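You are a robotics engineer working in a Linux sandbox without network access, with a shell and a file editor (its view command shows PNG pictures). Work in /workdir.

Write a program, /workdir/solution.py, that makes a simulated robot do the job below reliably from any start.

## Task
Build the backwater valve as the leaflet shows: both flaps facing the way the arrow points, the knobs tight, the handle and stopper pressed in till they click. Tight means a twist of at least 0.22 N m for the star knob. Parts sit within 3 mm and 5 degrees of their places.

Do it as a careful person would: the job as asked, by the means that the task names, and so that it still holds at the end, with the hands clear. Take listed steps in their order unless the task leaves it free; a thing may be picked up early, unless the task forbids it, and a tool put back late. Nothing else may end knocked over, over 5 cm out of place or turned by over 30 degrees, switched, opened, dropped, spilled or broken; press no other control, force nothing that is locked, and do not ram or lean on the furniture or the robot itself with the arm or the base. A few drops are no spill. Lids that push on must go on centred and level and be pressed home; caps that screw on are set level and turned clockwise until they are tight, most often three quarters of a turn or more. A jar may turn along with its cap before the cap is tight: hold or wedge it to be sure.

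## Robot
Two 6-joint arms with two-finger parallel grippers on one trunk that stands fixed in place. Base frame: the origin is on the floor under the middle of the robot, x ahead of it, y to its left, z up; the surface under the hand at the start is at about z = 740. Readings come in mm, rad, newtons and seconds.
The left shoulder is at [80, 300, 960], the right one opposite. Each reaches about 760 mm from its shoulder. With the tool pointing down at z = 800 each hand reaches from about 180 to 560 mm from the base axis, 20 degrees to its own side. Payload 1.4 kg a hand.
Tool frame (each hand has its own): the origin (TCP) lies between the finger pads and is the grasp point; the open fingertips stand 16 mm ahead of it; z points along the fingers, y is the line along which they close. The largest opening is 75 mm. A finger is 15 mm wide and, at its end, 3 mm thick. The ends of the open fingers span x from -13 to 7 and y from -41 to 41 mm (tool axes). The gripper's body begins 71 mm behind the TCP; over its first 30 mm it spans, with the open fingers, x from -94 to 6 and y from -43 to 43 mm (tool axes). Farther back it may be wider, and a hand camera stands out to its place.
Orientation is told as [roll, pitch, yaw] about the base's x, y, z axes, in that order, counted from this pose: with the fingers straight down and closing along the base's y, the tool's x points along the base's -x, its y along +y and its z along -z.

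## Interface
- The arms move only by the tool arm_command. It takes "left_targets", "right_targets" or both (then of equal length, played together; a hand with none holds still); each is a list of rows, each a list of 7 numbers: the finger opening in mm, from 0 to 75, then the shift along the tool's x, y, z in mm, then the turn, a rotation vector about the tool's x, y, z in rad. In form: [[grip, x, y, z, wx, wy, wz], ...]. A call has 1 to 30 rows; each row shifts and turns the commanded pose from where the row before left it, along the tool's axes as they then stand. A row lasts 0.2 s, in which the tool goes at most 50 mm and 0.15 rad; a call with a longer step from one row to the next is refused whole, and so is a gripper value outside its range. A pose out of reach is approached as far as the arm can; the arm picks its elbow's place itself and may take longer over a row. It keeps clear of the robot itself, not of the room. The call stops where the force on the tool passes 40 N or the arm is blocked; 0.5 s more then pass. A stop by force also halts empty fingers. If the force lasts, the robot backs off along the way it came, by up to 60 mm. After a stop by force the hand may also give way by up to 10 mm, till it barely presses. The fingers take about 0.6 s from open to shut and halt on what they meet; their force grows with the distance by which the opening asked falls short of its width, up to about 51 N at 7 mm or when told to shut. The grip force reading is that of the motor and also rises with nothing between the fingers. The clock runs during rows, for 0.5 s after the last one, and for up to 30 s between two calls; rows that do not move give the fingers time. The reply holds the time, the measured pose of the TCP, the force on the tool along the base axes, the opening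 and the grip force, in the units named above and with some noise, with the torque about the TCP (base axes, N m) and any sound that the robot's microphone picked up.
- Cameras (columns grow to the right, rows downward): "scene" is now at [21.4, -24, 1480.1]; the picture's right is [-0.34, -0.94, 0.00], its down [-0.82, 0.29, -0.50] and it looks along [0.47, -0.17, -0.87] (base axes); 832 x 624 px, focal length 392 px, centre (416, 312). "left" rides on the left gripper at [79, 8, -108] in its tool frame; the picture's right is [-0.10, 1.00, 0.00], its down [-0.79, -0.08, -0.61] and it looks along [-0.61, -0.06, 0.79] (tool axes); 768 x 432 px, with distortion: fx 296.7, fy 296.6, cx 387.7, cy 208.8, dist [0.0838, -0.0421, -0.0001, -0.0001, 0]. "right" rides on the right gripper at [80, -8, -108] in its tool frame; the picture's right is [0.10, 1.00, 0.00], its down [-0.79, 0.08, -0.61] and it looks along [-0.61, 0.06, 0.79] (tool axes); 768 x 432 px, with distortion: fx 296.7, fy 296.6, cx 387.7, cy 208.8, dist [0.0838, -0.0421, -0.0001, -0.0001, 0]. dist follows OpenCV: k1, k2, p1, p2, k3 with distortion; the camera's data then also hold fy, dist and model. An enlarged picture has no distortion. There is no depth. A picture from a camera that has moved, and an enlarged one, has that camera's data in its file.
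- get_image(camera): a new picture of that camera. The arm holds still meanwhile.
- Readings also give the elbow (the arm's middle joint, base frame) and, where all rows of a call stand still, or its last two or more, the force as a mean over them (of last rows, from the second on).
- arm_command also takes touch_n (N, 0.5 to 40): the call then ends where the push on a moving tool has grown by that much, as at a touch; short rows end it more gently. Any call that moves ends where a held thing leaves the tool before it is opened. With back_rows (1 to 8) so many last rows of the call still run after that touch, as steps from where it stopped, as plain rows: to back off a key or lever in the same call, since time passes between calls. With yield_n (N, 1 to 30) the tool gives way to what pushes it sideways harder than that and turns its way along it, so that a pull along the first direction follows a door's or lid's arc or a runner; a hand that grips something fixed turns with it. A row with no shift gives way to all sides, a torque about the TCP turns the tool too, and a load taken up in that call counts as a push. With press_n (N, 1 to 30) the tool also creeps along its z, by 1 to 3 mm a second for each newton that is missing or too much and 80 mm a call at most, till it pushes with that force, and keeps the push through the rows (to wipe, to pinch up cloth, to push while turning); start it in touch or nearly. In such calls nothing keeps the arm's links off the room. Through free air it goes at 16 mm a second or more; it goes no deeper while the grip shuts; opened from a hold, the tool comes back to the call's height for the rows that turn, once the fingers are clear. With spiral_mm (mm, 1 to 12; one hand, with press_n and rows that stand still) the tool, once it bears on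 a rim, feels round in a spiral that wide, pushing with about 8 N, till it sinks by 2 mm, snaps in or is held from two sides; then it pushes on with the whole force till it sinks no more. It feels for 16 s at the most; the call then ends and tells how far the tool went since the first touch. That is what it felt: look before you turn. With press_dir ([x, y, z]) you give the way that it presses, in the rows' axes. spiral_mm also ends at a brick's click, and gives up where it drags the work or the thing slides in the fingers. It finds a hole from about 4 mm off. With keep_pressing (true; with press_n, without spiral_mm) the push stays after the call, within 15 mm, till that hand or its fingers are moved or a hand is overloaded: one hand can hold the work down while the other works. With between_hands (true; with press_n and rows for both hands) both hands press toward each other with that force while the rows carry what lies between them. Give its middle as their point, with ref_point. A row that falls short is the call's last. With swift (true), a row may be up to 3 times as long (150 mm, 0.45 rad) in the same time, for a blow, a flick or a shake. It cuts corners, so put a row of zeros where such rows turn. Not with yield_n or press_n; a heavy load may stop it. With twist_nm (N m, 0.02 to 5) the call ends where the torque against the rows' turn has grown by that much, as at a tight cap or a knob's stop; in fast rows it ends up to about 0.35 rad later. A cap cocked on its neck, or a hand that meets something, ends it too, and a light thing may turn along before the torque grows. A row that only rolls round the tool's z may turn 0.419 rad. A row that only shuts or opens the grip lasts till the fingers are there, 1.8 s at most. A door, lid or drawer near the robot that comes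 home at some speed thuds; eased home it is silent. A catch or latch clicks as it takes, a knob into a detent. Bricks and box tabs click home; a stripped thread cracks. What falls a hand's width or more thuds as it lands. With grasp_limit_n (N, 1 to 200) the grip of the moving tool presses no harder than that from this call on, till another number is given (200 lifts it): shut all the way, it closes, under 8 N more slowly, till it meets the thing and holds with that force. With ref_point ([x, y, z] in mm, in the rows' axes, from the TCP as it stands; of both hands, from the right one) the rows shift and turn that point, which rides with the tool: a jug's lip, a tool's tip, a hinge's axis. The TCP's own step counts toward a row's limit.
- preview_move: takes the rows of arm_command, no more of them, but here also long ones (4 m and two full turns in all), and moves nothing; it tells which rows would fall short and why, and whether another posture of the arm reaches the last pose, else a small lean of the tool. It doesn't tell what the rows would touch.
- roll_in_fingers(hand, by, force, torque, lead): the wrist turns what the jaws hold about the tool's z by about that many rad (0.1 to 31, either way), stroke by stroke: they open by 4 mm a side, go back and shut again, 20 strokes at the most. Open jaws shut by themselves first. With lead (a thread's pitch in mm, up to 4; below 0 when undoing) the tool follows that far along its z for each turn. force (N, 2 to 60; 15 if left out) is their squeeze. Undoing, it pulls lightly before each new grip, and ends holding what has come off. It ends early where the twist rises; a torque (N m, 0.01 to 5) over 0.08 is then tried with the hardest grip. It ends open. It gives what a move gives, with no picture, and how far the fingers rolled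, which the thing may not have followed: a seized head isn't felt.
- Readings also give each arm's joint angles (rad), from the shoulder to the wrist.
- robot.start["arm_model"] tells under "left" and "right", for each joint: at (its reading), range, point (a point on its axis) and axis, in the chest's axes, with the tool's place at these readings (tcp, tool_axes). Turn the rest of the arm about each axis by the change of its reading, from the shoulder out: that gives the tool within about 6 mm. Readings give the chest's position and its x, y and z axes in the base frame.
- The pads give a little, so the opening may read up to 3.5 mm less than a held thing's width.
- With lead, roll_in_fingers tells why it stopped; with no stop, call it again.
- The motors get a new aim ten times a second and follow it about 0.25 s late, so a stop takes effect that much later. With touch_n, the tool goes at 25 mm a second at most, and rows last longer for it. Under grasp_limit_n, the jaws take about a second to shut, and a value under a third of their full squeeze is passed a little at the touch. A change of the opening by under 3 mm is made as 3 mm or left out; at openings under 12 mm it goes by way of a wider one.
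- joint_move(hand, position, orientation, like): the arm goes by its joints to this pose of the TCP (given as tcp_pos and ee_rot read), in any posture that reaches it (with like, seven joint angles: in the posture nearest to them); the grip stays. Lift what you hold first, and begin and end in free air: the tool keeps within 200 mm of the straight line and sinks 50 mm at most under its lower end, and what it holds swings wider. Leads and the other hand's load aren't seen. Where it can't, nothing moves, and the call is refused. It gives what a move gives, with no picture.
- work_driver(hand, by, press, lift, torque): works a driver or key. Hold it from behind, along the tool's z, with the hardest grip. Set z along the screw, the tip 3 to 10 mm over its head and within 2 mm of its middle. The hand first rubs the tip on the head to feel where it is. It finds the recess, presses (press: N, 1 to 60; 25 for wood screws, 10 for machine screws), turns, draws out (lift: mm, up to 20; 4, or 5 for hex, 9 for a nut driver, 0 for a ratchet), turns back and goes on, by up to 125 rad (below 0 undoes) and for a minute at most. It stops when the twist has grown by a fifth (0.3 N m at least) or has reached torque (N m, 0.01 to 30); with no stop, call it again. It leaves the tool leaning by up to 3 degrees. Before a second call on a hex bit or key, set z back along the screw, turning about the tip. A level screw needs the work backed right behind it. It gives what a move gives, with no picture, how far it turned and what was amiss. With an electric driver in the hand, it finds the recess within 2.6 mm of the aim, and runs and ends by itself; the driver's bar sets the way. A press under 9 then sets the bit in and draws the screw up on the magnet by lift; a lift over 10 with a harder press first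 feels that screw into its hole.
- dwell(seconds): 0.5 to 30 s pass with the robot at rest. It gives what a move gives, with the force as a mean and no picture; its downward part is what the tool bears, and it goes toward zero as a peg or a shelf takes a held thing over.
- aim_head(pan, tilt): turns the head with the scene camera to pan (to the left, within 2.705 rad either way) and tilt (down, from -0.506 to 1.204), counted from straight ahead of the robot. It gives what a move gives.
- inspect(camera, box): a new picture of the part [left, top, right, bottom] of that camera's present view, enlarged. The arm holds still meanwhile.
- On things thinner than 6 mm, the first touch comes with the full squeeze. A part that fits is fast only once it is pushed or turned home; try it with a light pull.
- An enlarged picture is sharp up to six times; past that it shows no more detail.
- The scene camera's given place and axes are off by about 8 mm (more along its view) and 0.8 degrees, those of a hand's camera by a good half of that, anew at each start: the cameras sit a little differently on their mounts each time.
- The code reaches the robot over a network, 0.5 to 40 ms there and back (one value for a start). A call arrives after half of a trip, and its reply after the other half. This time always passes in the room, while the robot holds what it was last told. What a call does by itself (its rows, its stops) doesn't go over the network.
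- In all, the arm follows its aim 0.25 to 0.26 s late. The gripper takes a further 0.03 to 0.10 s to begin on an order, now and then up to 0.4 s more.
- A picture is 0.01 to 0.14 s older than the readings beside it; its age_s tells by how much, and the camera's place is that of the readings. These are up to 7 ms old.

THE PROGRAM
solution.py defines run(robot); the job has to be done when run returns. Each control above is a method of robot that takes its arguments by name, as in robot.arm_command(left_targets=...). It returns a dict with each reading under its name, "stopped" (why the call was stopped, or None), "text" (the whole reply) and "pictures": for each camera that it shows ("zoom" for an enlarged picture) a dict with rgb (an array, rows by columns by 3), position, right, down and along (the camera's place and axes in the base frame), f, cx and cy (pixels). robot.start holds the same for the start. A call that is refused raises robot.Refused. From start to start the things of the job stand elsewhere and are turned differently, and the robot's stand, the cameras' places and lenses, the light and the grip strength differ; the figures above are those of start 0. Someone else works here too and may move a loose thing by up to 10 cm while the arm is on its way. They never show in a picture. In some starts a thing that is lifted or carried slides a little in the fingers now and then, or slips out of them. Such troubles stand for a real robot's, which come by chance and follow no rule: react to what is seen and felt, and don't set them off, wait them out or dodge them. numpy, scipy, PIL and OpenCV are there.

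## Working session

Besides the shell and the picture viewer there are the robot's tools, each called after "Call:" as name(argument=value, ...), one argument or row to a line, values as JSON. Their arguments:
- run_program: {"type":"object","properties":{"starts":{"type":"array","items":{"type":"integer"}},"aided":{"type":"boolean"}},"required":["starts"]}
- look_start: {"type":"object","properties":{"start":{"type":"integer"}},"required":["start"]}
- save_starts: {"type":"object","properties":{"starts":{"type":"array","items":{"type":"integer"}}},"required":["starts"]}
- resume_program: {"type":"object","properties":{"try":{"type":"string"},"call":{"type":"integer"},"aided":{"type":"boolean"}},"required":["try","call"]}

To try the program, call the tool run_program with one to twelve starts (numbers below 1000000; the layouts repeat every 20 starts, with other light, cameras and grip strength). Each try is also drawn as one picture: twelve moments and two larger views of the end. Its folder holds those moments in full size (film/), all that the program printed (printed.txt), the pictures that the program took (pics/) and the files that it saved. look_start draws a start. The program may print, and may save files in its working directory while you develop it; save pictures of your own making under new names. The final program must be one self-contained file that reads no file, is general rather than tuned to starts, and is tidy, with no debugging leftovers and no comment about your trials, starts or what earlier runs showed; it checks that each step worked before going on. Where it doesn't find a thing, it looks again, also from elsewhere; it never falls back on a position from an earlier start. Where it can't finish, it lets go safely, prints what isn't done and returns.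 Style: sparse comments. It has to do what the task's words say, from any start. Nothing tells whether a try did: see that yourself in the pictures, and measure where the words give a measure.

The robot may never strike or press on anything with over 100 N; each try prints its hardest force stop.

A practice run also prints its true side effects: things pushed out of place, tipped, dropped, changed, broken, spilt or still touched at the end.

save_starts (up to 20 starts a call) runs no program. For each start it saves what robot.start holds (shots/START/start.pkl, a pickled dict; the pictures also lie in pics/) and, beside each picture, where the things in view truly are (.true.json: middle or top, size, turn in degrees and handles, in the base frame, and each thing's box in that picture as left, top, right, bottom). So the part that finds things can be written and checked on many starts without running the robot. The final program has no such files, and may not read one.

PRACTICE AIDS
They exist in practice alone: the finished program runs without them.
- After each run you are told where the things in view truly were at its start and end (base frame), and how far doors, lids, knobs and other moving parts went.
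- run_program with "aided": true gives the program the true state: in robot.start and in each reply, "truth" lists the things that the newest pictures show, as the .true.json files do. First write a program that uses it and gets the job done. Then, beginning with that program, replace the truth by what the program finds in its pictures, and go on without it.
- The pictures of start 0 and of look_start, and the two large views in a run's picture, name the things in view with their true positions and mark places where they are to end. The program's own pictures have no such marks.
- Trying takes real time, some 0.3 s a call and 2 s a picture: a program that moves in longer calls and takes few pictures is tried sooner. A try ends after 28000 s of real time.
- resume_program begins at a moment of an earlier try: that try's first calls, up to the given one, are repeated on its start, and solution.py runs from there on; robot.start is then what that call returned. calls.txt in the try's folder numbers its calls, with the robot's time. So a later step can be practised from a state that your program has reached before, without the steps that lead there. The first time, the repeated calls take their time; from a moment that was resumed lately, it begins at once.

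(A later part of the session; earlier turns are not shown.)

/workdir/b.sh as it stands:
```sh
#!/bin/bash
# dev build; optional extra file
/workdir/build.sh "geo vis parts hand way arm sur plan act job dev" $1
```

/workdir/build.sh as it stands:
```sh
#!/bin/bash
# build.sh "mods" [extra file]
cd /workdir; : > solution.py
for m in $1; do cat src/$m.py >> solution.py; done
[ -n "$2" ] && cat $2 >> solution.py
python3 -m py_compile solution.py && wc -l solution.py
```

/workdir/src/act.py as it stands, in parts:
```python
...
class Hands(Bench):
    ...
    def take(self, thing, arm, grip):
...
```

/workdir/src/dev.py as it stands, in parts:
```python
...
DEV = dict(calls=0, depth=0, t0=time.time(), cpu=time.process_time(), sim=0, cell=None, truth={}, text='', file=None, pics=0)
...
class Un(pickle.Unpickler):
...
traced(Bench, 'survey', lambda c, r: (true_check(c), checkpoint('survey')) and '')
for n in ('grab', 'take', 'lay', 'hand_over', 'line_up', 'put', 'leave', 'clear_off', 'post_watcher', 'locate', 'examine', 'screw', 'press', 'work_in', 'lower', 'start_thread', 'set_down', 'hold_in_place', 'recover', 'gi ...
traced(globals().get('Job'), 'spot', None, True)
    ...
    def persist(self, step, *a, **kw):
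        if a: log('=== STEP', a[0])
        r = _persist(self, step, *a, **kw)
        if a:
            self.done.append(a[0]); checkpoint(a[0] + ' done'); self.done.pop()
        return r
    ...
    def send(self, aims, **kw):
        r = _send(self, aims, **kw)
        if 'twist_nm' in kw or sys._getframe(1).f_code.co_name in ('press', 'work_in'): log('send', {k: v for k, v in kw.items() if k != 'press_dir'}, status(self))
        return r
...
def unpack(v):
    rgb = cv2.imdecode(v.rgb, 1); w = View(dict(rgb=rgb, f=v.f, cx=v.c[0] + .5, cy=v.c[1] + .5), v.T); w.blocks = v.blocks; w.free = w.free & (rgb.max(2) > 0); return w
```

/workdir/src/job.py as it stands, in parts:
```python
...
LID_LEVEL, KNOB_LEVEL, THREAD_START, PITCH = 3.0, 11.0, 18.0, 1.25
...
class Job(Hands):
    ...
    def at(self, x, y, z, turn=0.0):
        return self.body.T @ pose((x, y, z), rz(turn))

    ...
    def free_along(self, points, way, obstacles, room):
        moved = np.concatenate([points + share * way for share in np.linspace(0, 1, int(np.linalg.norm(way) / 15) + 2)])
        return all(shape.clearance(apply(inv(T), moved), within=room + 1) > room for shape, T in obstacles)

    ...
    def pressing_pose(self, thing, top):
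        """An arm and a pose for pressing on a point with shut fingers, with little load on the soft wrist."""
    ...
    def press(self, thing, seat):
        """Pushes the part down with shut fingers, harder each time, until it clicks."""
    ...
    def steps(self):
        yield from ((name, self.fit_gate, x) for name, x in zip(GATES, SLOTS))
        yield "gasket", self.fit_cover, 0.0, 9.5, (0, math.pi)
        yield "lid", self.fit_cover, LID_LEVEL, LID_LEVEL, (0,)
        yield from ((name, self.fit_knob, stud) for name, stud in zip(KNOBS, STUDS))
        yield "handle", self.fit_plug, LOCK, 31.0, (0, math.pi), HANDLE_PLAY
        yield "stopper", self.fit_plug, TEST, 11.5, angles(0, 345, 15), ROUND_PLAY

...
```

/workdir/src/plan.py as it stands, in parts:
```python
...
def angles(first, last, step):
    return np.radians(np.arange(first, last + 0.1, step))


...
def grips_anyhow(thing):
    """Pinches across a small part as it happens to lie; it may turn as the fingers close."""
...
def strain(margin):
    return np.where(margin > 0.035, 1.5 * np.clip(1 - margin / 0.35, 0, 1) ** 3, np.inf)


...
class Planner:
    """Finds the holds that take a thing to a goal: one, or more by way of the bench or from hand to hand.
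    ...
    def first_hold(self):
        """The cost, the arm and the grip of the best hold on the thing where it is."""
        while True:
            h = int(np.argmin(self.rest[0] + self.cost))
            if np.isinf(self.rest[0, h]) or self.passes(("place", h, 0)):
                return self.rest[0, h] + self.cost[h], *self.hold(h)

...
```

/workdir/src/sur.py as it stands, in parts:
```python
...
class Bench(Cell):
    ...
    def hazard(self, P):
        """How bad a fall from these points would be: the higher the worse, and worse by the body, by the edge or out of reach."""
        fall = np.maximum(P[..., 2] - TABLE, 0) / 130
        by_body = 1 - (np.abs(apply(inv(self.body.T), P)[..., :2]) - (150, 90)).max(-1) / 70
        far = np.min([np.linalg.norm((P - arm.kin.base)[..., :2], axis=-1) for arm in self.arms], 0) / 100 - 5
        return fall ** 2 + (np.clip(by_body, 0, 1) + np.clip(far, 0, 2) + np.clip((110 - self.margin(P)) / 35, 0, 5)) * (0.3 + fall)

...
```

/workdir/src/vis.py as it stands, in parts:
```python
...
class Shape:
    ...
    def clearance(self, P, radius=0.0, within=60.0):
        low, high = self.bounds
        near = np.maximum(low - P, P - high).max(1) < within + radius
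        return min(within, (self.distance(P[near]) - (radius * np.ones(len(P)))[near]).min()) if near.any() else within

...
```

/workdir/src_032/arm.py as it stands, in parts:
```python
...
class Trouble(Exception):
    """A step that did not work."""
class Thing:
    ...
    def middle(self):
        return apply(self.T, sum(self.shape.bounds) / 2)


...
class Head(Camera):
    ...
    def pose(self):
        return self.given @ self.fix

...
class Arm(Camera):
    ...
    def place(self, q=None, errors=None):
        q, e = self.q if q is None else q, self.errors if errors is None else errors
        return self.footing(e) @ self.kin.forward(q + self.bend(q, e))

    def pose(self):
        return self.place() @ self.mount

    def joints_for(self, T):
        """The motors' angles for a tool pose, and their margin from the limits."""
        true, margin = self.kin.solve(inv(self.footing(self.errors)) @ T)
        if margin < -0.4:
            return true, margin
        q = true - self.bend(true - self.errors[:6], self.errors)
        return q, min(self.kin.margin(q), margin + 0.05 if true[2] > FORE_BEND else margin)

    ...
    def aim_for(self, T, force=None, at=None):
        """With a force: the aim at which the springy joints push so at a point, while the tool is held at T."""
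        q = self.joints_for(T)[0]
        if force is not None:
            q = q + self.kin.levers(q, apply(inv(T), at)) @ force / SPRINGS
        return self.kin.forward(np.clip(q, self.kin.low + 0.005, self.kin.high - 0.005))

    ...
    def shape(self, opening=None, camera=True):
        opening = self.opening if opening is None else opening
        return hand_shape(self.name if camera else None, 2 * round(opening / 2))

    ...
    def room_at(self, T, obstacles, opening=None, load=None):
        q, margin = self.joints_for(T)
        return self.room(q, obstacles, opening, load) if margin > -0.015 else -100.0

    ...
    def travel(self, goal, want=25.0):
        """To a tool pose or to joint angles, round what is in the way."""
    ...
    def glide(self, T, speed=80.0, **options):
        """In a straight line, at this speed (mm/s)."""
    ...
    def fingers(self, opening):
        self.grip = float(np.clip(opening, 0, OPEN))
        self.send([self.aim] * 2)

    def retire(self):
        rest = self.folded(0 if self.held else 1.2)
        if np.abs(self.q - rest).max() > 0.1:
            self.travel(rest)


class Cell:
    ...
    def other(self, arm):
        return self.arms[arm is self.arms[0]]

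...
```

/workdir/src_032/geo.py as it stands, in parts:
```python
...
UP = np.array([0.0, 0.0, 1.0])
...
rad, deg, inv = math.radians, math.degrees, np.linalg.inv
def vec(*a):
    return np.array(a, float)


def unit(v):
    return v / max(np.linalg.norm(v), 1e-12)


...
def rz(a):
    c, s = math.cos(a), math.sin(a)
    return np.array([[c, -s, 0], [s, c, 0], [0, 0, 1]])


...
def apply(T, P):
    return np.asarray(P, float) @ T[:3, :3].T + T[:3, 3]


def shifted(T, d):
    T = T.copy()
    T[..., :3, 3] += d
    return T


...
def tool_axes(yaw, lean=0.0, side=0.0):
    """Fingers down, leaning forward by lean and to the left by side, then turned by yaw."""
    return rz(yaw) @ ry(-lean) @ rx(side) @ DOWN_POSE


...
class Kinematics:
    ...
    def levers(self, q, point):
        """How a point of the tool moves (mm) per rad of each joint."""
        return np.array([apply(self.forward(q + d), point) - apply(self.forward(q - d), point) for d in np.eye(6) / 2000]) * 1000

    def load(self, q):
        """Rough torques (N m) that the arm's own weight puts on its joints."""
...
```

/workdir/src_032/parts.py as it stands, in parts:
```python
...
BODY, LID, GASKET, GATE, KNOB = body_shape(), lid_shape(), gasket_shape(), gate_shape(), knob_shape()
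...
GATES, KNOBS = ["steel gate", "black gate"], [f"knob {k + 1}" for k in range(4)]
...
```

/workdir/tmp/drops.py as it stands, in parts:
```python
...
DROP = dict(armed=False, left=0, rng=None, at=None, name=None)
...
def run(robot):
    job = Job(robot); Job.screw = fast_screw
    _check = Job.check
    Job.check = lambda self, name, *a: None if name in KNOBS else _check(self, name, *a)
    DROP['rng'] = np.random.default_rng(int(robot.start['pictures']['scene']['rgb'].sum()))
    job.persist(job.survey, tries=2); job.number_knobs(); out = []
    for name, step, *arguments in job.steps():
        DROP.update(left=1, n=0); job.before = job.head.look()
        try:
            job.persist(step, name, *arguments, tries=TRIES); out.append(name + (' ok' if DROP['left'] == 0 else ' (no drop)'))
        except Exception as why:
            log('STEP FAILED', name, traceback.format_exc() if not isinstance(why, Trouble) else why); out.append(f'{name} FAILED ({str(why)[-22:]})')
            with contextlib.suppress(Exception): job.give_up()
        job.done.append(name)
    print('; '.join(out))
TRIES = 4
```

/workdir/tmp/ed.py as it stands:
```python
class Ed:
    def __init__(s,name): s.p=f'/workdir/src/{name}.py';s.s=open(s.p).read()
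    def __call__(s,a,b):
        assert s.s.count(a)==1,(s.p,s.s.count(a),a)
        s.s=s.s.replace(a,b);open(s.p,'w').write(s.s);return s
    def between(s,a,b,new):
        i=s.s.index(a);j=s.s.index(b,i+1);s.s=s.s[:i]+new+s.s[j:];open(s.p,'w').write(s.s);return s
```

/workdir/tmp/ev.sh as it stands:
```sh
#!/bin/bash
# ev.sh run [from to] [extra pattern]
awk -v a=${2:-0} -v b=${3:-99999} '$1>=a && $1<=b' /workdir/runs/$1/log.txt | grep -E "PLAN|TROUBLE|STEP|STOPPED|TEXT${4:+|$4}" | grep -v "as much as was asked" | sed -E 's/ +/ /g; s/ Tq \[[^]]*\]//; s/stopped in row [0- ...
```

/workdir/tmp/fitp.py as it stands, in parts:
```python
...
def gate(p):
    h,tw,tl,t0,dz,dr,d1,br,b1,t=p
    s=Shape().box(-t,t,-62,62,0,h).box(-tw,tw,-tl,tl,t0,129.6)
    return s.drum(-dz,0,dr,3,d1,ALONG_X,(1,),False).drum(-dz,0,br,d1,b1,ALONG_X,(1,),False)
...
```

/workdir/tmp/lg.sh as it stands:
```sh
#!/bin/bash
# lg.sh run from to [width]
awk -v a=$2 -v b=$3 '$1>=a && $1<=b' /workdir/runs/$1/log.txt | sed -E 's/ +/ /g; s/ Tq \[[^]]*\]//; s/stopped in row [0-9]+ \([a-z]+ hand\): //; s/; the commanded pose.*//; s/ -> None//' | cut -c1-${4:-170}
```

```bash
cd /workdir && cat > tmp/p3.py <<'E'
exec(open('/workdir/tmp/ed.py').read())
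e=Ed('job')
e.between('    def pressing_pose(self, thing, top):','    def press(self, thing, seat):','')
e=Ed('act')
e('''    def move_aside(self, thing):
''','''    def pressing_pose(self, thing, top, way=0 * UP):
        """An arm and a pose for pressing on a point with shut fingers, with little load on the soft wrist."""
        options, obstacles = [], self.obstacles(without=[thing])
        for arm, yaw, lean in itertools.product(self.arms, angles(0, 345, 15), angles(-5, 55, 5)):
            R = tool_axes(yaw, lean)
            tip = min((vec(x, 0, 15.5) for x in (-4, 4)), key=lambda tip: R[2] @ tip)
            T = pose(top - R @ tip, R)
            (q, margin), others = arm.joints_for(T), [arm.joints_for(shifted(T, shift))[1] for shift in (45 * UP, way)]
            if min(margin, *others) > 0.08:
                options.append((np.linalg.norm(arm.kin.levers(q, tip)[3:, 2]) / 60 + strain(margin), arm, T))
        for _, arm, T in sorted(options, key=lambda option: option[0]):
            if min(arm.room_at(shifted(T, shift - 3 * UP), obstacles, 0) for shift in (0, way)) > 3:
                return arm, T
        raise Trouble(f"no way found to press on the {thing.name}")

    def drag(self, gate):
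        """Draws a gate that lies flat a little way under the shut fingertips, towards where it can be taken."""
        obstacles, points = self.obstacles(without=[gate]), apply(gate.T, GATE.cloud)

        def cost(way):
            hold = Planner(self, Thing(gate.name, GATE, shifted(gate.T, way)), [], obstacles=obstacles).first_hold()[0]
            rooms = np.array([[min(shape.clearance(apply(inv(T), P)), 0) for shape, T in obstacles] for P in (points, points + way)])
            return min(hold, 12) + np.abs(np.diff(rooms, axis=0).clip(max=0)).sum() + 3 * self.hazard(points + way).mean()

        way = min((DRAG * rz(a)[:, 0] for a in angles(0, 340, 20)), key=cost)
        top = (apply(gate.T, (0, 0, 58)) - 28 * unit(way)) * (1, 1, 0) + (gate.middle()[2] + 7) * UP
        arm, T = self.pressing_pose(gate, top, way)
        self.other(arm).retire()
        arm.fingers(0)
        arm.travel(shifted(T, 45 * UP))
        arm.glide(shifted(T, 8 * UP), 30, touch_n=10)
        del self.things[gate.name]
        pushes = [(0, k / 4) for k in range(4)] + [(share, 1) for share in np.linspace(0, 1, 16)]
        arm.send([arm.aim_for(shifted(T, share * way), part * (4 * unit(way) - 9 * UP), top + share * way) for share, part in pushes])
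        arm.glide(arm.place(), 60)
        arm.glide(shifted(arm.place(), 45 * UP), 60)

    def move_aside(self, thing):
''')
e('''Planner(self, thing, [], grips_anyhow(thing)).first_hold()
            if np.isinf(cost):
                raise Trouble(f"no hand can get at the {thing.name}")
            self.take(thing, arm, grip)
''','''Planner(self, thing, [], grips_anyhow(thing)).first_hold()
            if np.isfinite(cost):
                self.take(thing, arm, grip)
            elif thing.shape is GATE and abs(thing.T[2, 0]) > 0.85:
                self.drag(thing)
''')
e('RUB = 2.5  # N\n','RUB, DRAG = 2.5, 60.0  # N, mm\n')
e('''Planner(self, Thing(gate.name, GATE, shifted(gate.T, way)), [], obstacles=obstacles).first_hold()[0]''','''self.cost_to_take(gate, way, obstacles)''')
e('''    def drag(self, gate):''','''    def cost_to_take(self, thing, shift, obstacles):
        planner = Planner(self, Thing(thing.name, thing.shape, shifted(thing.T, shift)), [])
        planner.obstacles = obstacles
        return planner.first_hold()[0]

    def drag(self, gate):''')
e=Ed('job')
e.between('        trial = Thing(thing.name, thing.shape, shifted(thing.T, shift))','    def free_along(','''        return self.cost_to_take(thing, shift, self.obstacles(without=[thing]) + [(LID, self.at(0, 0, LID_LEVEL))]) < most

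''')
E
python3 tmp/p3.py; sed -i "s/'check_swing', 'move_aside')/'check_swing', 'move_aside', 'drag', 'pressing_pose')/; s/in ('press', 'work_in')/in ('press', 'work_in', 'drag')/" src/dev.py
cat > tmp/e30.py <<'E'

def run(robot):
    u = Un(open(PATH, 'rb')); u.robot = robot; d = u.load(); job = DEV['cell'] = d['cell']; DEV['calls'] = int(PATH.split('_')[-1][:-4])
    job.before = unpack(Un(open(DROPF, 'rb')).load()['before']) if 0 else None
    v = Un(open(DROPF, 'rb')); v.robot = robot; job.before = unpack(v.load()['before'])
    for name, step, *arguments in job.steps():
        if name == d['name']:
            try: job.persist(step, name, *arguments, tries=5); print('ok')
            except Trouble as why: print('FAILED', why)
            except Exception: print(traceback.format_exc()[-900:])
E
mk(){ (cat tmp/e30.py; echo "PATH='/workdir/tmp/found_031_$1_$2.pkl'; DROPF='/workdir/runs/031_start$1/drop_$2.pkl'") > tmp/e31.py; ./b.sh tmp/e31.py; }; declare -f mk > tmp/mk.sh; mk 5 88; ls runs/031_start5/drop_88.pkl; sed -n 84,92p runs/031_start5/calls.txt | cut -c1-100
```

```text
3036 solution.py
runs/031_start5/drop_88.pkl
84 176.6 s arm_command
85 177.8 s arm_command
86 183.3 s arm_command
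87 183.4 s get_image
88 183.4 s inspect
89 183.5 s inspect
90 191.7 s arm_command
91 193.0 s arm_command
92 193.1 s inspect
```

Call:
resume_program(
  try="031_start5",
  call=88,
  aided=true,
)

```text
start 5: the program ran to its end; ended at 396 s after 96 calls; force stops 0; side effects: none; picture: runs/033_start5/film.png
truly, at the start (base frame, mm): steel flap gate middle [705.0, 171.0, 815.0], turned 176.0 degrees; black flap gate middle [775.0, 165.0, 815.0], turned 176.0 degrees; lid gasket middle [472.0, 269.0, 757.0], turned -125.0 degrees; backwater valve lid middle [589.0, -345.0, 758.0], turned -85.0 degrees; star knob middle [438.0, 7.0, 753.0], turned 137.0 degrees; star knob middle [363.0, 49.0, 753.0], turned 168.0 degrees; star knob middle [384.0, -67.0, 753.0], turned -121.0 degrees; star knob middle [395.0, -482.0, 753.0], turned 6.0 degrees; locking handle middle [355.0, -208.0, 752.0], turned 153.0 degrees; test stopper middle [446.0, -192.0, 756.0], turned -176.0 degrees; lever block middle [415.0, -290.0, 757.0], turned -90.0 degrees; gasket rest middle [472.0, 269.0, 748.0], turned -125.0 degrees; gate rack middle [745.0, 168.0, 762.0], turned -4.0 degrees
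truly, at the end (base frame, mm): steel flap gate middle [570.0, 3.0, 823.0], turned -90.0 degrees; black flap gate middle [770.0, 166.0, 815.0], turned 176.0 degrees; lid gasket middle [472.0, 309.0, 757.0], turned -117.0 degrees; backwater valve lid middle [589.0, -345.0, 758.0], turned -85.0 degrees; star knob middle [438.0, 7.0, 753.0], turned 137.0 degrees; star knob middle [363.0, 49.0, 753.0], turned 168.0 degrees; star knob middle [384.0, -67.0, 753.0], turned -121.0 degrees; star knob middle [395.0, -482.0, 753.0], turned 6.0 degrees; locking handle middle [355.0, -208.0, 752.0], turned 153.0 degrees; test stopper middle [446.0, -192.0, 756.0], turned -176.0 degrees
no way found to bring the steel gate to its place; trying again
ok
```

```bash
cd /workdir && tmp/lg.sh 033_start5 88 125 190 | grep -v "review\|~ \|clear_off\|fingers" | head -44
```

```text
 88 0s === STEP steel gate
 88 0s locate steel gate <-45.0,0.0,-132.0 y-0 t0> [0.7 0.7 6. 0.02 0.02 0.01]
 88 0s scan scene (leaflet lid gasket steel gate black gate knob 1 knob 2 knob 3)
 89 0s search (lid gasket steel gate black gate knob 1 knob 2 knob 3 knob 4)
 89 0s `locate -> steel gate 
 89 0s put steel gate ((0.00 (<-45.0,0.0,22.0 y-0 t0> <-45.0,0.0,8.0 y-0 t0> <-45.0,0.0,-132.0 y-0 t0>)) (0.26 (<-45.0,0.0,22.0 y-0 t0> <-45.0,0.0,8.0 y-0 t0> <-45.0,0.0,-121.5 y-0 t0>)) (0.
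 89 0s NO PLAN steel gate <-280.5,-102.1,-126.8 y8 t91> pick 0 put 34
 89 0s move_aside steel gate
 89 0s drag steel gate
 89 0s pressing_pose steel gate [504.93 173.7 772.14] [10.42 59.09 0. ]
 89 0s `pressing_pose -> (left <-217.7,-59.2,-101.9 y-89 t170>) 
 91 194s L travel <-217.7,-59.2,-56.9 y-89 t170> | at [-218. -58.3 -53.7] lag [0.9 0.3 3.2] open 0.0 F [-0. 1. 0.] 
 92 196s L glide <-217.7,-59.2,-93.9 y-89 t170> 30 touch_n=10 | at [-217.1 -58.7 -90.8] lag [ 0.6 -0.6 3.2] open 0.0 F [-0. 0. 0.] 
 93 201s send {} | at [-277.8 -50.5 -104.3] lag [ 2.7 -12.2 6.7] open 0.0 F [-1. -3. 6.]
 94 202s L glide <-277.8,-50.5,-104.3 y-88 t170> 60 | at [-275.8 -49.5 -101.9] lag [ 1. -2. 2.4] open 0.0 F [ 0. -1. 0.] 
 95 204s L glide <-275.8,-49.5,-56.9 y-88 t170> 60 | at [-275.1 -49.5 -56.8] lag [-0.1 -0.7 0.1] open 0.0 F [-0. -1. -1.] 
 95 204s TROUBLE in put : no way found to bring the steel gate to its place
 95 204s recover
 97 210s L travel [ 1.2 -0.3 1.7 1.2 0. 0. ] | at [-578.5 -418. 193.5] lag [0. 1.6 0.1] open 14.0 F [1. 0. 1.] 
 97 210s locate steel gate <-45.0,0.0,-132.0 y-0 t0> [0.7 0.7 6. 0.02 0.02 0.01]
 97 210s examine steel gate <-45.0,0.0,-132.0 y-0 t0> [0.7 0.7 6. 0.02 0.02 0.01]
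 100 219s L travel [-0.68 0.38 1.79 0.02 -0.34 -1.56] 50 | at [ 0.2 -76.6 82.1] lag [-3.9 -3.8 3.6] open 14.0 F [-1. 0. -0.] 
 102 226s L travel [ 1.2 -0.3 1.7 1.2 0. 0. ] | at [-576.5 -417.8 191.2] lag [ 0.2 -0.4 -2.2] open 14.0 F [1. 1. 1.] 
 103 232s R travel [0.64 0.39 1.37 0.88 0.31 0.99] 50 | at [ -1.5 -124.8 96.1] lag [-0.1 -0.1 1.8] open 75.0 F [-1. -2. -1.] 
 105 237s R travel [-1.2 -0.3 1.7 1.2 0. 0. ] | at [ 491.6 -417.5 189.5] lag [-0.2 -0.5 -0.6] open 75.0 F [ 0. 2. -1.] 
 105 237s `examine -> False cpu 2.3
 105 237s scan scene (leaflet lid gasket black gate knob 1 knob 2 knob 3 knob 4)
 106 237s rummage gasket scene .
 107 237s `rummage -> gasket cpu 4.6
 107 237s rummage steel gate scene .
 108 237s `rummage -> steel gate cpu 4.9
 108 237s search (lid gasket steel gate black gate knob 1 knob 2 knob 3 knob 4)
 108 237s `locate -> steel gate cpu 12.6
 108 237s put steel gate ((0.00 (<-45.0,0.0,22.0 y-0 t0> <-45.0,0.0,8.0 y-0 t0> <-45.0,0.0,-132.0 y-0 t0>)) (0.26 (<-45.0,0.0,22.0 y-0 t0> <-45.0,0.0,8.0 y-0 t0> <-45.0,0.0,-121.5 y-0 t0>)) 
 108 237s PLAN steel gate 9.2 cpu 2.9: (take left w44([-4,0,128] 105)) (pass <-322.2,-217.5,-79.3 y-156 t44> right w6([0,41,97] 52)) (pass <71.8,-136.1,-45.5 y-94 t22> left w14([0,9,118] 60)
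 108 237s take steel gate left w44([-4,0,128] 105)
 108 237s grab steel gate left w44([-4,0,128] 105)
 110 258s L travel <-260.4,5.3,-58.8 y-122 t166> | at [-261.2 5.3 -57.8] lag [0. 0.8 1.1] open 57.5 F [0. 0. 0.] 
 111 258s spot left steel gate (8 8 4 0.05 0.05 0.10) -> <-325.1,-100.3,-132.6 y-119 t87> 
 112 260s L glide <-260.0,3.5,-91.0 y-122 t162> 60 touch_n=14 | at [-261.7 2.9 -92.7] lag [-0.6 1.7 -1.8] open 57.5 F [ 2. -0. -1.] 
 113 261s L settle <-260.0,3.5,-91.0 y-122 t162> 1.20 -> 0.85 | at [-259.6 4.1 -90.3] lag [ 0.3 -0.2 0.3] open 57.5 F [ 0. -0. 0.] 
 114 261s spot left steel gate (8 8 4 0.05 0.05 0.10) -> <-326.2,-100.8,-130.0 y-120 t88> 
 115 263s L glide <-261.0,4.1,-116.7 y-122 t163> 25 touch_n=14 | at [-260.5 4.6 -114.3] lag [ 0.5 -0.5 2.5] open 57.5 F [-1. 0. 0.] 
 117 265s L settle <-261.0,4.1,-116.7 y-122 t163> 1.20 -> 0.81 | at [-260.9 4.2 -118.2] lag [ 0. -0.1 -0.8] open 57.5 F [ 2. -0. -0.] 
```

View /workdir/runs/033_start5/film.png

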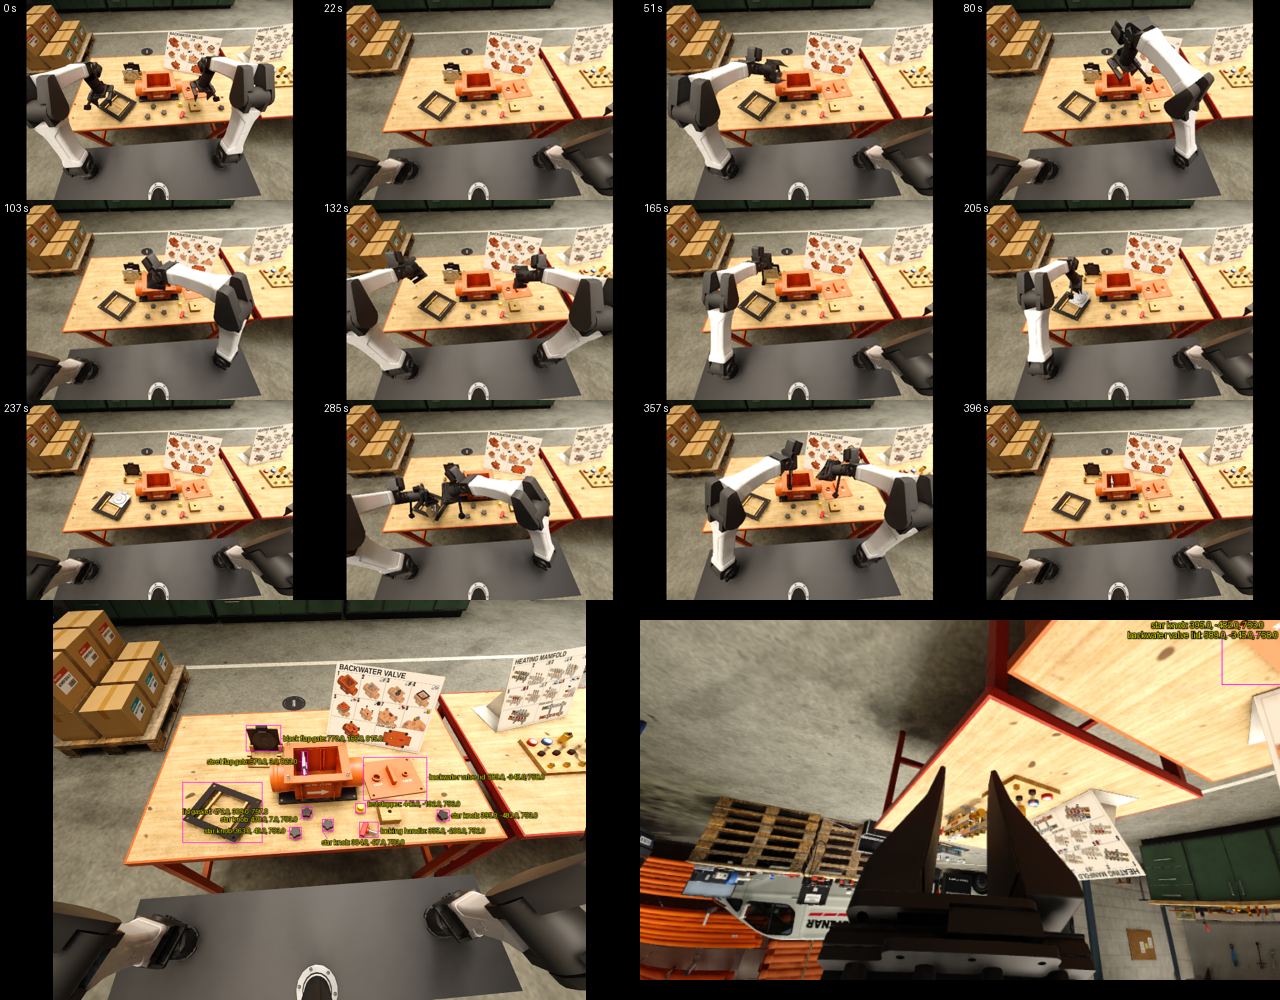

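```bash
cd /workdir && python3 - <<'E'
s=open('/workdir/tmp/drops.py').read()
s=s.replace("DROP.update(left=1, n=0); job.before","if name in KNOBS: continue\n        DROP.update(left=COUNT.get(name, 0), n=0); job.before")
s=s.replace("(' ok' if DROP['left'] == 0 else ' (no drop)')","f\" ok{COUNT.get(name, 0) - DROP['left']}\"")
s=s.replace("FAILED ({","FAILED after {COUNT.get(name, 0) - DROP[\"left\"]} ({")
s=s.replace("TRIES = 4","TRIES = 8; COUNT = {'steel gate': 2, 'black gate': 2, 'handle': 2, 'stopper': 2}\n_print = print\ndef print(*a, **k):\n    if 'trying again' not in str(a[0]): _print(*a, **k)")
open('/workdir/tmp/drops2.py','w').write(s)
E
./b.sh tmp/drops2.py
```

```text
3085 solution.py
```

Call:
run_program(
  starts=[1,2,4,9,12,15],
  aided=true,
)

```text
start 1: the program ran to its end; ended at 1989 s after 807 calls; force stops 0; side effects: none; picture: runs/034_start1/film.png
truly, at the start (base frame, mm): steel flap gate middle [682.0, 186.0, 815.0], turned 166.0 degrees; black flap gate middle [749.0, 169.0, 815.0], turned 166.0 degrees; lid gasket middle [492.0, 208.0, 757.0], turned -87.0 degrees; backwater valve lid middle [588.0, -475.0, 758.0], turned -177.0 degrees; star knob middle [379.0, -66.0, 753.0], turned -54.0 degrees; star knob middle [345.0, -141.0, 753.0], turned 150.0 degrees; star knob middle [410.0, -425.0, 753.0], turned -139.0 degrees; star knob middle [440.0, -189.0, 753.0], turned 155.0 degrees; locking handle middle [450.0, -280.0, 769.0], turned -72.0 degrees; test stopper middle [406.0, -558.0, 756.0], turned 105.0 degrees; gasket rest middle [492.0, 208.0, 748.0], turned -87.0 degrees; lever block middle [415.0, -340.0, 757.0], turned -90.0 degrees; gate rack middle [720.0, 176.0, 762.0], turned -14.0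 degrees
truly, at the end (base frame, mm): steel flap gate middle [570.0, -48.0, 823.0], turned -90.0 degrees; black flap gate middle [574.0, 175.0, 750.0], turned -149.0 degrees; lid gasket middle [569.0, -91.0, 891.0], turned -90.0 degrees; backwater valve lid middle [707.0, -314.0, 758.0], turned -125.0 degrees; star knob middle [379.0, -66.0, 753.0], turned -54.0 degrees; star knob middle [345.0, -141.0, 753.0], turned 150.0 degrees; star knob middle [410.0, -425.0, 753.0], turned -139.0 degrees; star knob middle [440.0, -189.0, 753.0], turned 155.0 degrees; locking handle middle [519.0, -461.0, 752.0], turned -54.0 degrees; test stopper middle [409.0, -531.0, 757.0], turned -35.0 degrees
steel gate ok2; black gate FAILED after 2 (ress on the black gate); gasket ok0; lid FAILED after 0 (g the lid to its place); handle FAILED after 2 (he handle to its place); stopper FAILED after 2 (e stopper to its place)

start 2: the program ran to its end; ended at 2561 s after 1124 calls; force stops 0; side effects: bw black on the floor; bw plug on the floor; picture: runs/034_start2/film.png
truly, at the start (base frame, mm): steel flap gate middle [567.0, 204.0, 815.0], turned -178.0 degrees; black flap gate middle [637.0, 206.0, 815.0], turned -178.0 degrees; lid gasket middle [404.0, 229.0, 757.0], turned -90.0 degrees; backwater valve lid middle [600.0, -415.0, 758.0], turned 85.0 degrees; star knob middle [350.0, 65.0, 753.0], turned 76.0 degrees; star knob middle [357.0, -31.0, 753.0], turned 53.0 degrees; star knob middle [398.0, -177.0, 753.0], turned 10.0 degrees; star knob middle [416.0, 48.0, 753.0], turned -129.0 degrees; locking handle middle [481.0, -221.0, 752.0], turned -95.0 degrees; test stopper middle [434.0, -75.0, 756.0], turned -91.0 degrees; lever block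 middle [415.0, -290.0, 757.0], turned -90.0 degrees; gasket rest middle [404.0, 229.0, 748.0], turned -90.0 degrees; gate rack middle [607.0, 205.0, 762.0], turned 2.0 degrees
truly, at the end (base frame, mm): steel flap gate middle [570.0, 2.0, 823.0], turned -90.0 degrees; black flap gate middle [360.0, 87.0, 8.0], turned -58.0 degrees; lid gasket middle [569.0, -39.0, 891.0], turned -90.0 degrees; backwater valve lid middle [569.0, -41.0, 911.0], turned -90.0 degrees; star knob middle [350.0, 67.0, 753.0], turned 68.0 degrees; star knob middle [386.0, -43.0, 758.0], turned 49.0 degrees; star knob middle [398.0, -177.0, 753.0], turned 10.0 degrees; star knob middle [416.0, 48.0, 753.0], turned -129.0 degrees; locking handle middle [569.0, -99.0, 912.0], turned 90.0 degrees
steel gate ok2; black gate FAILED after 1 (ack gate was not found); gasket ok0; lid ok0; handle ok2; stopper FAILED after 1 ( stopper was not found)

start 4: the program ran to its end; ended at 1703 s after 708 calls; force stops 1, the hardest at 40 N; side effects: none; picture: runs/034_start4/film.png
truly, at the start (base frame, mm): steel flap gate middle [273.0, 640.0, 815.0], turned -157.0 degrees; black flap gate middle [338.0, 668.0, 815.0], turned -157.0 degrees; lid gasket middle [155.0, 467.0, 757.0], turned -27.0 degrees; backwater valve lid middle [672.0, 136.0, 758.0], turned 129.0 degrees; star knob middle [441.0, 176.0, 753.0], turned 56.0 degrees; star knob middle [344.0, 135.0, 753.0], turned -94.0 degrees; star knob middle [264.0, 307.0, 753.0], turned 86.0 degrees; locking handle middle [459.0, 26.0, 752.0], turned -146.0 degrees; test stopper middle [621.0, -30.0, 756.0], turned 175.0 degrees; lever block middle [499.0, 88.0, 757.0], turned -45.0 degrees; backwater valve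 leaflet middle [845.0, 381.0, 873.0], turned -56.0 degrees; gasket rest middle [155.0, 467.0, 748.0], turned -27.0 degrees
truly, at the end (base frame, mm): black flap gate middle [563.0, 506.0, 763.0], turned -111.0 degrees; lid gasket middle [430.0, 374.0, 891.0], turned -45.0 degrees; backwater valve lid middle [432.0, 375.0, 911.0], turned -45.0 degrees; star knob middle [440.0, 177.0, 753.0], turned 55.0 degrees; star knob middle [344.0, 135.0, 753.0], turned -94.0 degrees; star knob middle [264.0, 307.0, 753.0], turned 86.0 degrees; locking handle middle [751.0, 54.0, 752.0], turned 142.0 degrees; test stopper middle [387.0, 420.0, 917.0], turned -32.0 degrees; gasket rest middle [155.0, 467.0, 748.0], turned -27.0 degrees; gate rack middle [311.0, 657.0, 762.0], turned 23.0 degrees
steel gate ok2; black gate FAILED after 1 (ress on the black gate); gasket ok0; lid ok0; handle FAILED after 2 (he handle to its place); stopper ok2

start 9: the program ran to its end; ended at 1744 s after 751 calls; force stops 0; side effects: bw plug on the floor; picture: runs/034_start9/film.png
truly, at the start (base frame, mm): steel flap gate middle [658.0, 230.0, 815.0], turned 149.0 degrees; black flap gate middle [718.0, 194.0, 815.0], turned 149.0 degrees; lid gasket middle [479.0, 280.0, 757.0], turned -81.0 degrees; backwater valve lid middle [596.0, -416.0, 758.0], turned 0.0 degrees; star knob middle [425.0, -271.0, 753.0], turned 100.0 degrees; star knob middle [342.0, -71.0, 753.0], turned -168.0 degrees; star knob middle [373.0, -190.0, 753.0], turned -160.0 degrees; star knob middle [474.0, 88.0, 753.0], turned 137.0 degrees; locking handle middle [382.0, -424.0, 752.0], turned 174.0 degrees; test stopper middle [436.0, -96.0, 756.0], turned 176.0 degrees; lever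 block middle [415.0, -340.0, 757.0], turned -90.0 degrees; gasket rest middle [479.0, 280.0, 748.0], turned -81.0 degrees; gate rack middle [692.0, 209.0, 762.0], turned -31.0 degrees
truly, at the end (base frame, mm): steel flap gate middle [570.0, -48.0, 823.0], turned -90.0 degrees; lid gasket middle [569.0, -90.0, 891.0], turned -90.0 degrees; backwater valve lid middle [571.0, -89.0, 911.0], turned -90.0 degrees; star knob middle [425.0, -271.0, 753.0], turned 100.0 degrees; star knob middle [342.0, -71.0, 753.0], turned -168.0 degrees; star knob middle [373.0, -190.0, 753.0], turned -160.0 degrees; star knob middle [484.0, 96.0, 753.0], turned 114.0 degrees; locking handle middle [571.0, -147.0, 912.0], turned 91.0 degrees; test stopper middle [463.0, 38.0, 16.0], turned -119.0 degrees
steel gate ok2; black gate ok2; gasket ok0; lid ok0; handle ok2; stopper FAILED after 1 ( stopper was not found)

start 12: the program ran to its end; ended at 1146 s after 550 calls; force stops 0; side effects: none; picture: runs/034_start12/film.png
truly, at the start (base frame, mm): steel flap gate middle [669.0, 121.0, 815.0], turned -147.0 degrees; black flap gate middle [728.0, 159.0, 815.0], turned -147.0 degrees; lid gasket middle [504.0, 255.0, 757.0], turned -87.0 degrees; backwater valve lid middle [506.0, -514.0, 758.0], turned 82.0 degrees; star knob middle [404.0, 40.0, 753.0], turned 163.0 degrees; star knob middle [407.0, -51.0, 753.0], turned 5.0 degrees; star knob middle [384.0, -143.0, 753.0], turned -179.0 degrees; star knob middle [325.0, 13.0, 753.0], turned -177.0 degrees; locking handle middle [416.0, -216.0, 752.0], turned -81.0 degrees; test stopper middle [361.0, -451.0, 756.0], turned 81.0 degrees; lever block middle [415.0, -340.0, 757.0], turned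 -90.0 degrees; gasket rest middle [504.0, 255.0, 748.0], turned -87.0 degrees; gate rack middle [703.0, 143.0, 762.0], turned 33.0 degrees; backwater valve leaflet middle [838.0, -405.0, 873.0], turned -111.0 degrees
truly, at the end (base frame, mm): steel flap gate middle [875.0, 4.0, 748.0], turned 13.0 degrees; black flap gate middle [571.0, -118.0, 823.0], turned -90.0 degrees; lid gasket middle [571.0, -89.0, 891.0], turned -90.0 degrees; backwater valve lid middle [569.0, -90.0, 911.0], turned -90.0 degrees; star knob middle [404.0, 40.0, 753.0], turned 163.0 degrees; star knob middle [407.0, -51.0, 753.0], turned 5.0 degrees; star knob middle [371.0, -134.0, 754.0], turned -166.0 degrees; star knob middle [325.0, 13.0, 753.0], turned -177.0 degrees; locking handle middle [569.0, -148.0, 912.0], turned 90.0 degrees; test stopper middle [569.0, -26.0, 917.0], turned -175.0 degrees
steel gate FAILED after 1 (ress on the steel gate); black gate ok0; gasket ok0; lid ok0; handle ok2; stopper ok2

start 15: the program ran to its end; ended at 1947 s after 988 calls; force stops 6, the hardest at 120 N; side effects: none; picture: runs/034_start15/film.png
truly, at the start (base frame, mm): steel flap gate middle [653.0, -296.0, 815.0], turned 144.0 degrees; black flap gate middle [709.0, -337.0, 815.0], turned 144.0 degrees; lid gasket middle [506.0, -167.0, 757.0], turned -166.0 degrees; backwater valve lid middle [133.0, -705.0, 758.0], turned -140.0 degrees; star knob middle [291.0, -312.0, 753.0], turned 1.0 degrees; star knob middle [233.0, -264.0, 753.0], turned 58.0 degrees; star knob middle [203.0, -335.0, 753.0], turned 76.0 degrees; locking handle middle [352.0, -625.0, 752.0], turned 61.0 degrees; test stopper middle [-28.0, -609.0, 756.0], turned -125.0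 degrees; lever block middle [88.0, -499.0, 757.0], turned -135.0 degrees; backwater valve leaflet middle [381.0, -843.0, 873.0], turned -143.0 degrees
truly, at the end (base frame, mm): steel flap gate middle [404.0, -401.0, 823.0], turned -135.0 degrees; black flap gate middle [356.0, -451.0, 823.0], turned -135.0 degrees; lid gasket middle [375.0, -432.0, 891.0], turned -135.0 degrees; backwater valve lid middle [192.0, -612.0, 765.0], turned 133.0 degrees; star knob middle [291.0, -312.0, 753.0], turned 1.0 degrees; star knob middle [233.0, -264.0, 753.0], turned 58.0 degrees; star knob middle [203.0, -335.0, 753.0], turned 76.0 degrees; test stopper middle [424.0, -392.0, 893.0], turned -122.0 degrees
steel gate ok0; black gate ok2; gasket ok0; lid ok0; handle FAILED after 2 (s not sit in its place); stopper FAILED after 2 (topper was not gripped)
```

```bash
cd /workdir; for s in 1 2 4 9 12 15; do echo "== $s"; grep -h "DROP " runs/034_start$s/log.txt | sed -E 's/ +/ /g; s/DROP //; s/\.0//g' | awk '{$2=""; print}' | paste - - | cut -c1-200; done; echo; W=150 tmp/ev.sh 034_start15 0 9999 | grep -i "STOPPED\|STEP" | grep -v "left the tool" | head -30
```

```text
== 1
79  steel gate row 22/49 at <-301.9,-120,-89.7 y-148 t45> [455. 166. 848.]	85  LANDED [([465, 149, 767], [-241, -106, -123], 110, 88)]
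105  steel gate row 29/44 at <-276.7,-195,-39.4 y101 t120> [427. 211. 821.]	111  LANDED [([409, 207, 764], [-299, -162, -126], 179, 90)]
209  black gate row 5/17 at <-229.5,-161.1,-49.6 y-169 t104> [424. 199. 827.]	211  did not come off
216  LANDED [([388, -298, 1049], [206, -184, 159], 88, 151)]	233  black gate row 21/62 at <-217.5,118.6,76.1 y-18 t81> [680. 189. 978.]
239  LANDED [([643, 182, 775], [-274, 72, -115], -80, 68)]	426  handle row 18/19 at <394.6,-81.3,-118.1 y-20 t9> [ 495. -488. 800.]
432  LANDED [([523, -486, 752], [394, -49, -138], -98, 99)]	455  handle row 7/36 at <372.2,-80.2,-99.1 y154 t101> [ 517. -477. 785.]
461  LANDED [([502, -470, 752], [378, -70, -138], -145, 99)]	613  stopper row 5/40 at <459,-157.6,-115.2 y-45 t3> [ 415. -550. 790.]
619  LANDED [([432, -600, 756], [508, -140, -134], -78, 180)]	639  stopper row 15/54 at <479,-139.9,-87.1 y-7 t171> [ 431. -569. 788.]
645  LANDED [([367, -457, 756], [365, -205, -134], -41, 180)]	
== 2
73  steel gate row 27/47 at <-265.2,-91.9,-63.7 y-23 t38> [508. 210. 878.]	79  LANDED [([506, 199, 764], [-236, -59, -126], -180, 94)]
145  steel gate row 13/28 at <-306.1,-177.4,-76.1 y-75 t94> [428. 218. 807.]	151  LANDED [([429, 219, 762], [-257, -136, -128], -11, 83)]
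260  black gate row 18/19 at <-6.2,-176.8,-85.2 y-99 t16> [375. -19. 867.]	266  LANDED [([360, 87, 8], [-125, -206, -882], -58, 88)]
752  handle row 5/27 at <203.5,-57.1,-70.5 y-9 t97> [ 484. -236. 816.]	758  LANDED [([466, -264, 752], [227, -104, -138], -19, 99)]
784  handle row 4/53 at <266,-102.4,-82.6 y-117 t94> [ 481. -277. 805.]	790  LANDED [([510, -226, 752], [189, -59, -138], -27, 99)]
924  stopper row 8/23 at <34.6,-159.3,-56.9 y-21 t15> [412. -74. 848.]	932  LANDED [([-172, -364, 17], [320, -743, -873], -160, 63)]
== 4
86  steel gate row 12/41 at <-278.8,-10.7,-91.9 y-79 t10> [225. 573. 863.]	92  LANDED [([236, 647, 774], [-318, 58, -116], -132, 64)]
129  steel gate row 26/59 at <-101.8,138.7,-25.8 y-97 t65> [501. 577. 894.]	135  LANDED [([524, 574, 765], [-60, 206, -125], 109, 90)]
230  black gate row 29/63 at <-119.1,187.8,-93.5 y146 t15> [466. 588. 860.]	236  LANDED [([563, 506, 763], [15, 184, -127], -111, 99)]
448  handle row 5/74 at <304.5,-197.9,-74.4 y-95 t101> [487. 52. 810.]	455  LANDED [([487, 32, 759], [290, -209, -131], -160, 58)]
482  handle row 21/63 at <167.4,162.7,-22.9 y-49 t75> [631. 376. 875.]	489  LANDED [([668, 448, 769], [131, 215, -121], 132, 180)]
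598  stopper row 5/34 at <373.8,-143.2,-115.4 y-43 t6> [595. 21. 790.]	605  LANDED [([593, 14, 786], [379, -149, -104], -178, 7)]
630  stopper row 30/40 at <242.9,-150.3,-48.8 y-96 t99> [484. 118. 839.]	637  LANDED [([431, 54, 757], [235, -233, -133], -125, 63)]
== 9
77  steel gate row 14/57 at <-365.2,22.4,-98.8 y-124 t20> [609. 262. 853.]	83  LANDED [([639, 261, 774], [-356, 71, -116], 174, 64)]
107  steel gate row 11/27 at <-315.5,-112.8,-104.6 y-112 t54> [505. 213. 826.]	113  LANDED [([518, 213, 767], [-306, -50, -123], 131, 87)]
207  black gate row 23/53 at <-335.8,-121.2,-84.6 y-132 t62> [471. 193. 839.]	213  LANDED [([483, 189, 764], [-282, -84, -126], -84, 90)]
235  black gate row 19/46 at <-295.6,-184,-70.2 y128 t99> [448. 209. 812.]	241  LANDED [([450, 209, 767], [-301, -118, -123], -175, 88)]
414  handle row 16/47 at <361.7,-147.9,-88.5 y-141 t82> [ 433. -434. 805.]	420  LANDED [([516, -354, 752], [261, -45, -138], 157, 99)]
440  handle row 23/47 at <258.7,-45.2,-119.3 y130 t45> [ 526. -369. 791.]	446  LANDED [([581, -389, 769], [295, 21, -121], -154, 180)]
543  stopper row 22/26 at <-43.8,-11.9,54.3 y-3 t2> [553. -49. 960.]	550  LANDED [([463, 38, 16], [-130, -103, -874], -119, 180)]
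== 12
100  steel gate row 26/38 at <-143.7,53.6,139.1 y9 t12> [ 616. 56. 1093.]	106  LANDED [([875, 4, 748], [-98, 302, -142], 13, 88)]
315  handle row 3/30 at <123.2,-126,-77.6 y9 t97> [ 418. -219. 809.]	322  LANDED [([349, -227, 752], [136, -223, -138], -81, 99)]
343  handle row 5/27 at <107.7,-212.1,-84.2 y-166 t92> [ 388. -192. 805.]	349  LANDED [([442, -170, 752], [78, -130, -138], -81, 99)]
445  stopper row 22/37 at <177.6,18,22.2 y14 t12> [ 591. -267. 927.]	451  LANDED [([575, -439, 757], [347, 4, -133], -44, 106)]
472  stopper row 5/76 at <303.2,0.7,-91.4 y-3 t99> [ 566. -409. 796.]	478  LANDED [([545, -452, 757], [360, -26, -133], -41, 106)]
== 15
125  black gate row 19/47 at <-69.5,165.7,-84.2 y-67 t20> [ 560. -512. 868.]	131  LANDED [([634, -544, 748], [-110, 258, -142], 167, 88)]
174  black gate row 6/40 at <-111.3,163.6,-87.7 y-56 t83> [ 633. -478. 812.]	180  LANDED [([630, -465, 751], [-162, 199, -139], -102, 89)]
371  handle row 20/21 at <367.3,-111.1,-98.5 y-126 t98> [ 63. -610. 788.]	377  LANDED []
402  handle row 12/50 at <223.9,-44.6,-113.2 y72 t64> [ 160. -573. 789.]	408  LANDED []
671  stopper row 7/43 at <387.1,-85.8,-116.8 y-32 t3> [ 39. -647. 788.]	677  LANDED []
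702  stopper row 11/52 at <318.4,87.8,-100.1 y-125 t102> [ 204. -708. 787.]	708  LANDED [([189, -651, 756], [283, 23, -134], 121, 180)]

 70 144s === STEP steel gate
 113 220s === STEP black gate
 260 541s === STEP gasket
 309 623s === STEP lid
 359 688s === STEP handle
 499 966s STOPPED the force on the tool passed its limit at 41 N (the readings are from after the stop)
 534 1029s STOPPED the force on the tool passed its limit at 43 N (the readings are from after the stop)
 573 1095s STOPPED the force on the tool passed its limit at 41 N (the readings are from after the stop)
 611 1160s STOPPED the force on the tool passed its limit at 44 N (the readings are from after the stop)
 647 1222s STOPPED the force on the tool passed its limit at 43 N (the readings are from after the stop)
 657 1250s STEP FAILED handle the handle does not sit in its place
 659 1252s === STEP stopper
 789 1538s STOPPED the force on the tool passed its limit at 120 N (the readings are from after the stop)
 985 1939s STEP FAILED stopper the stopper was not gripped
```

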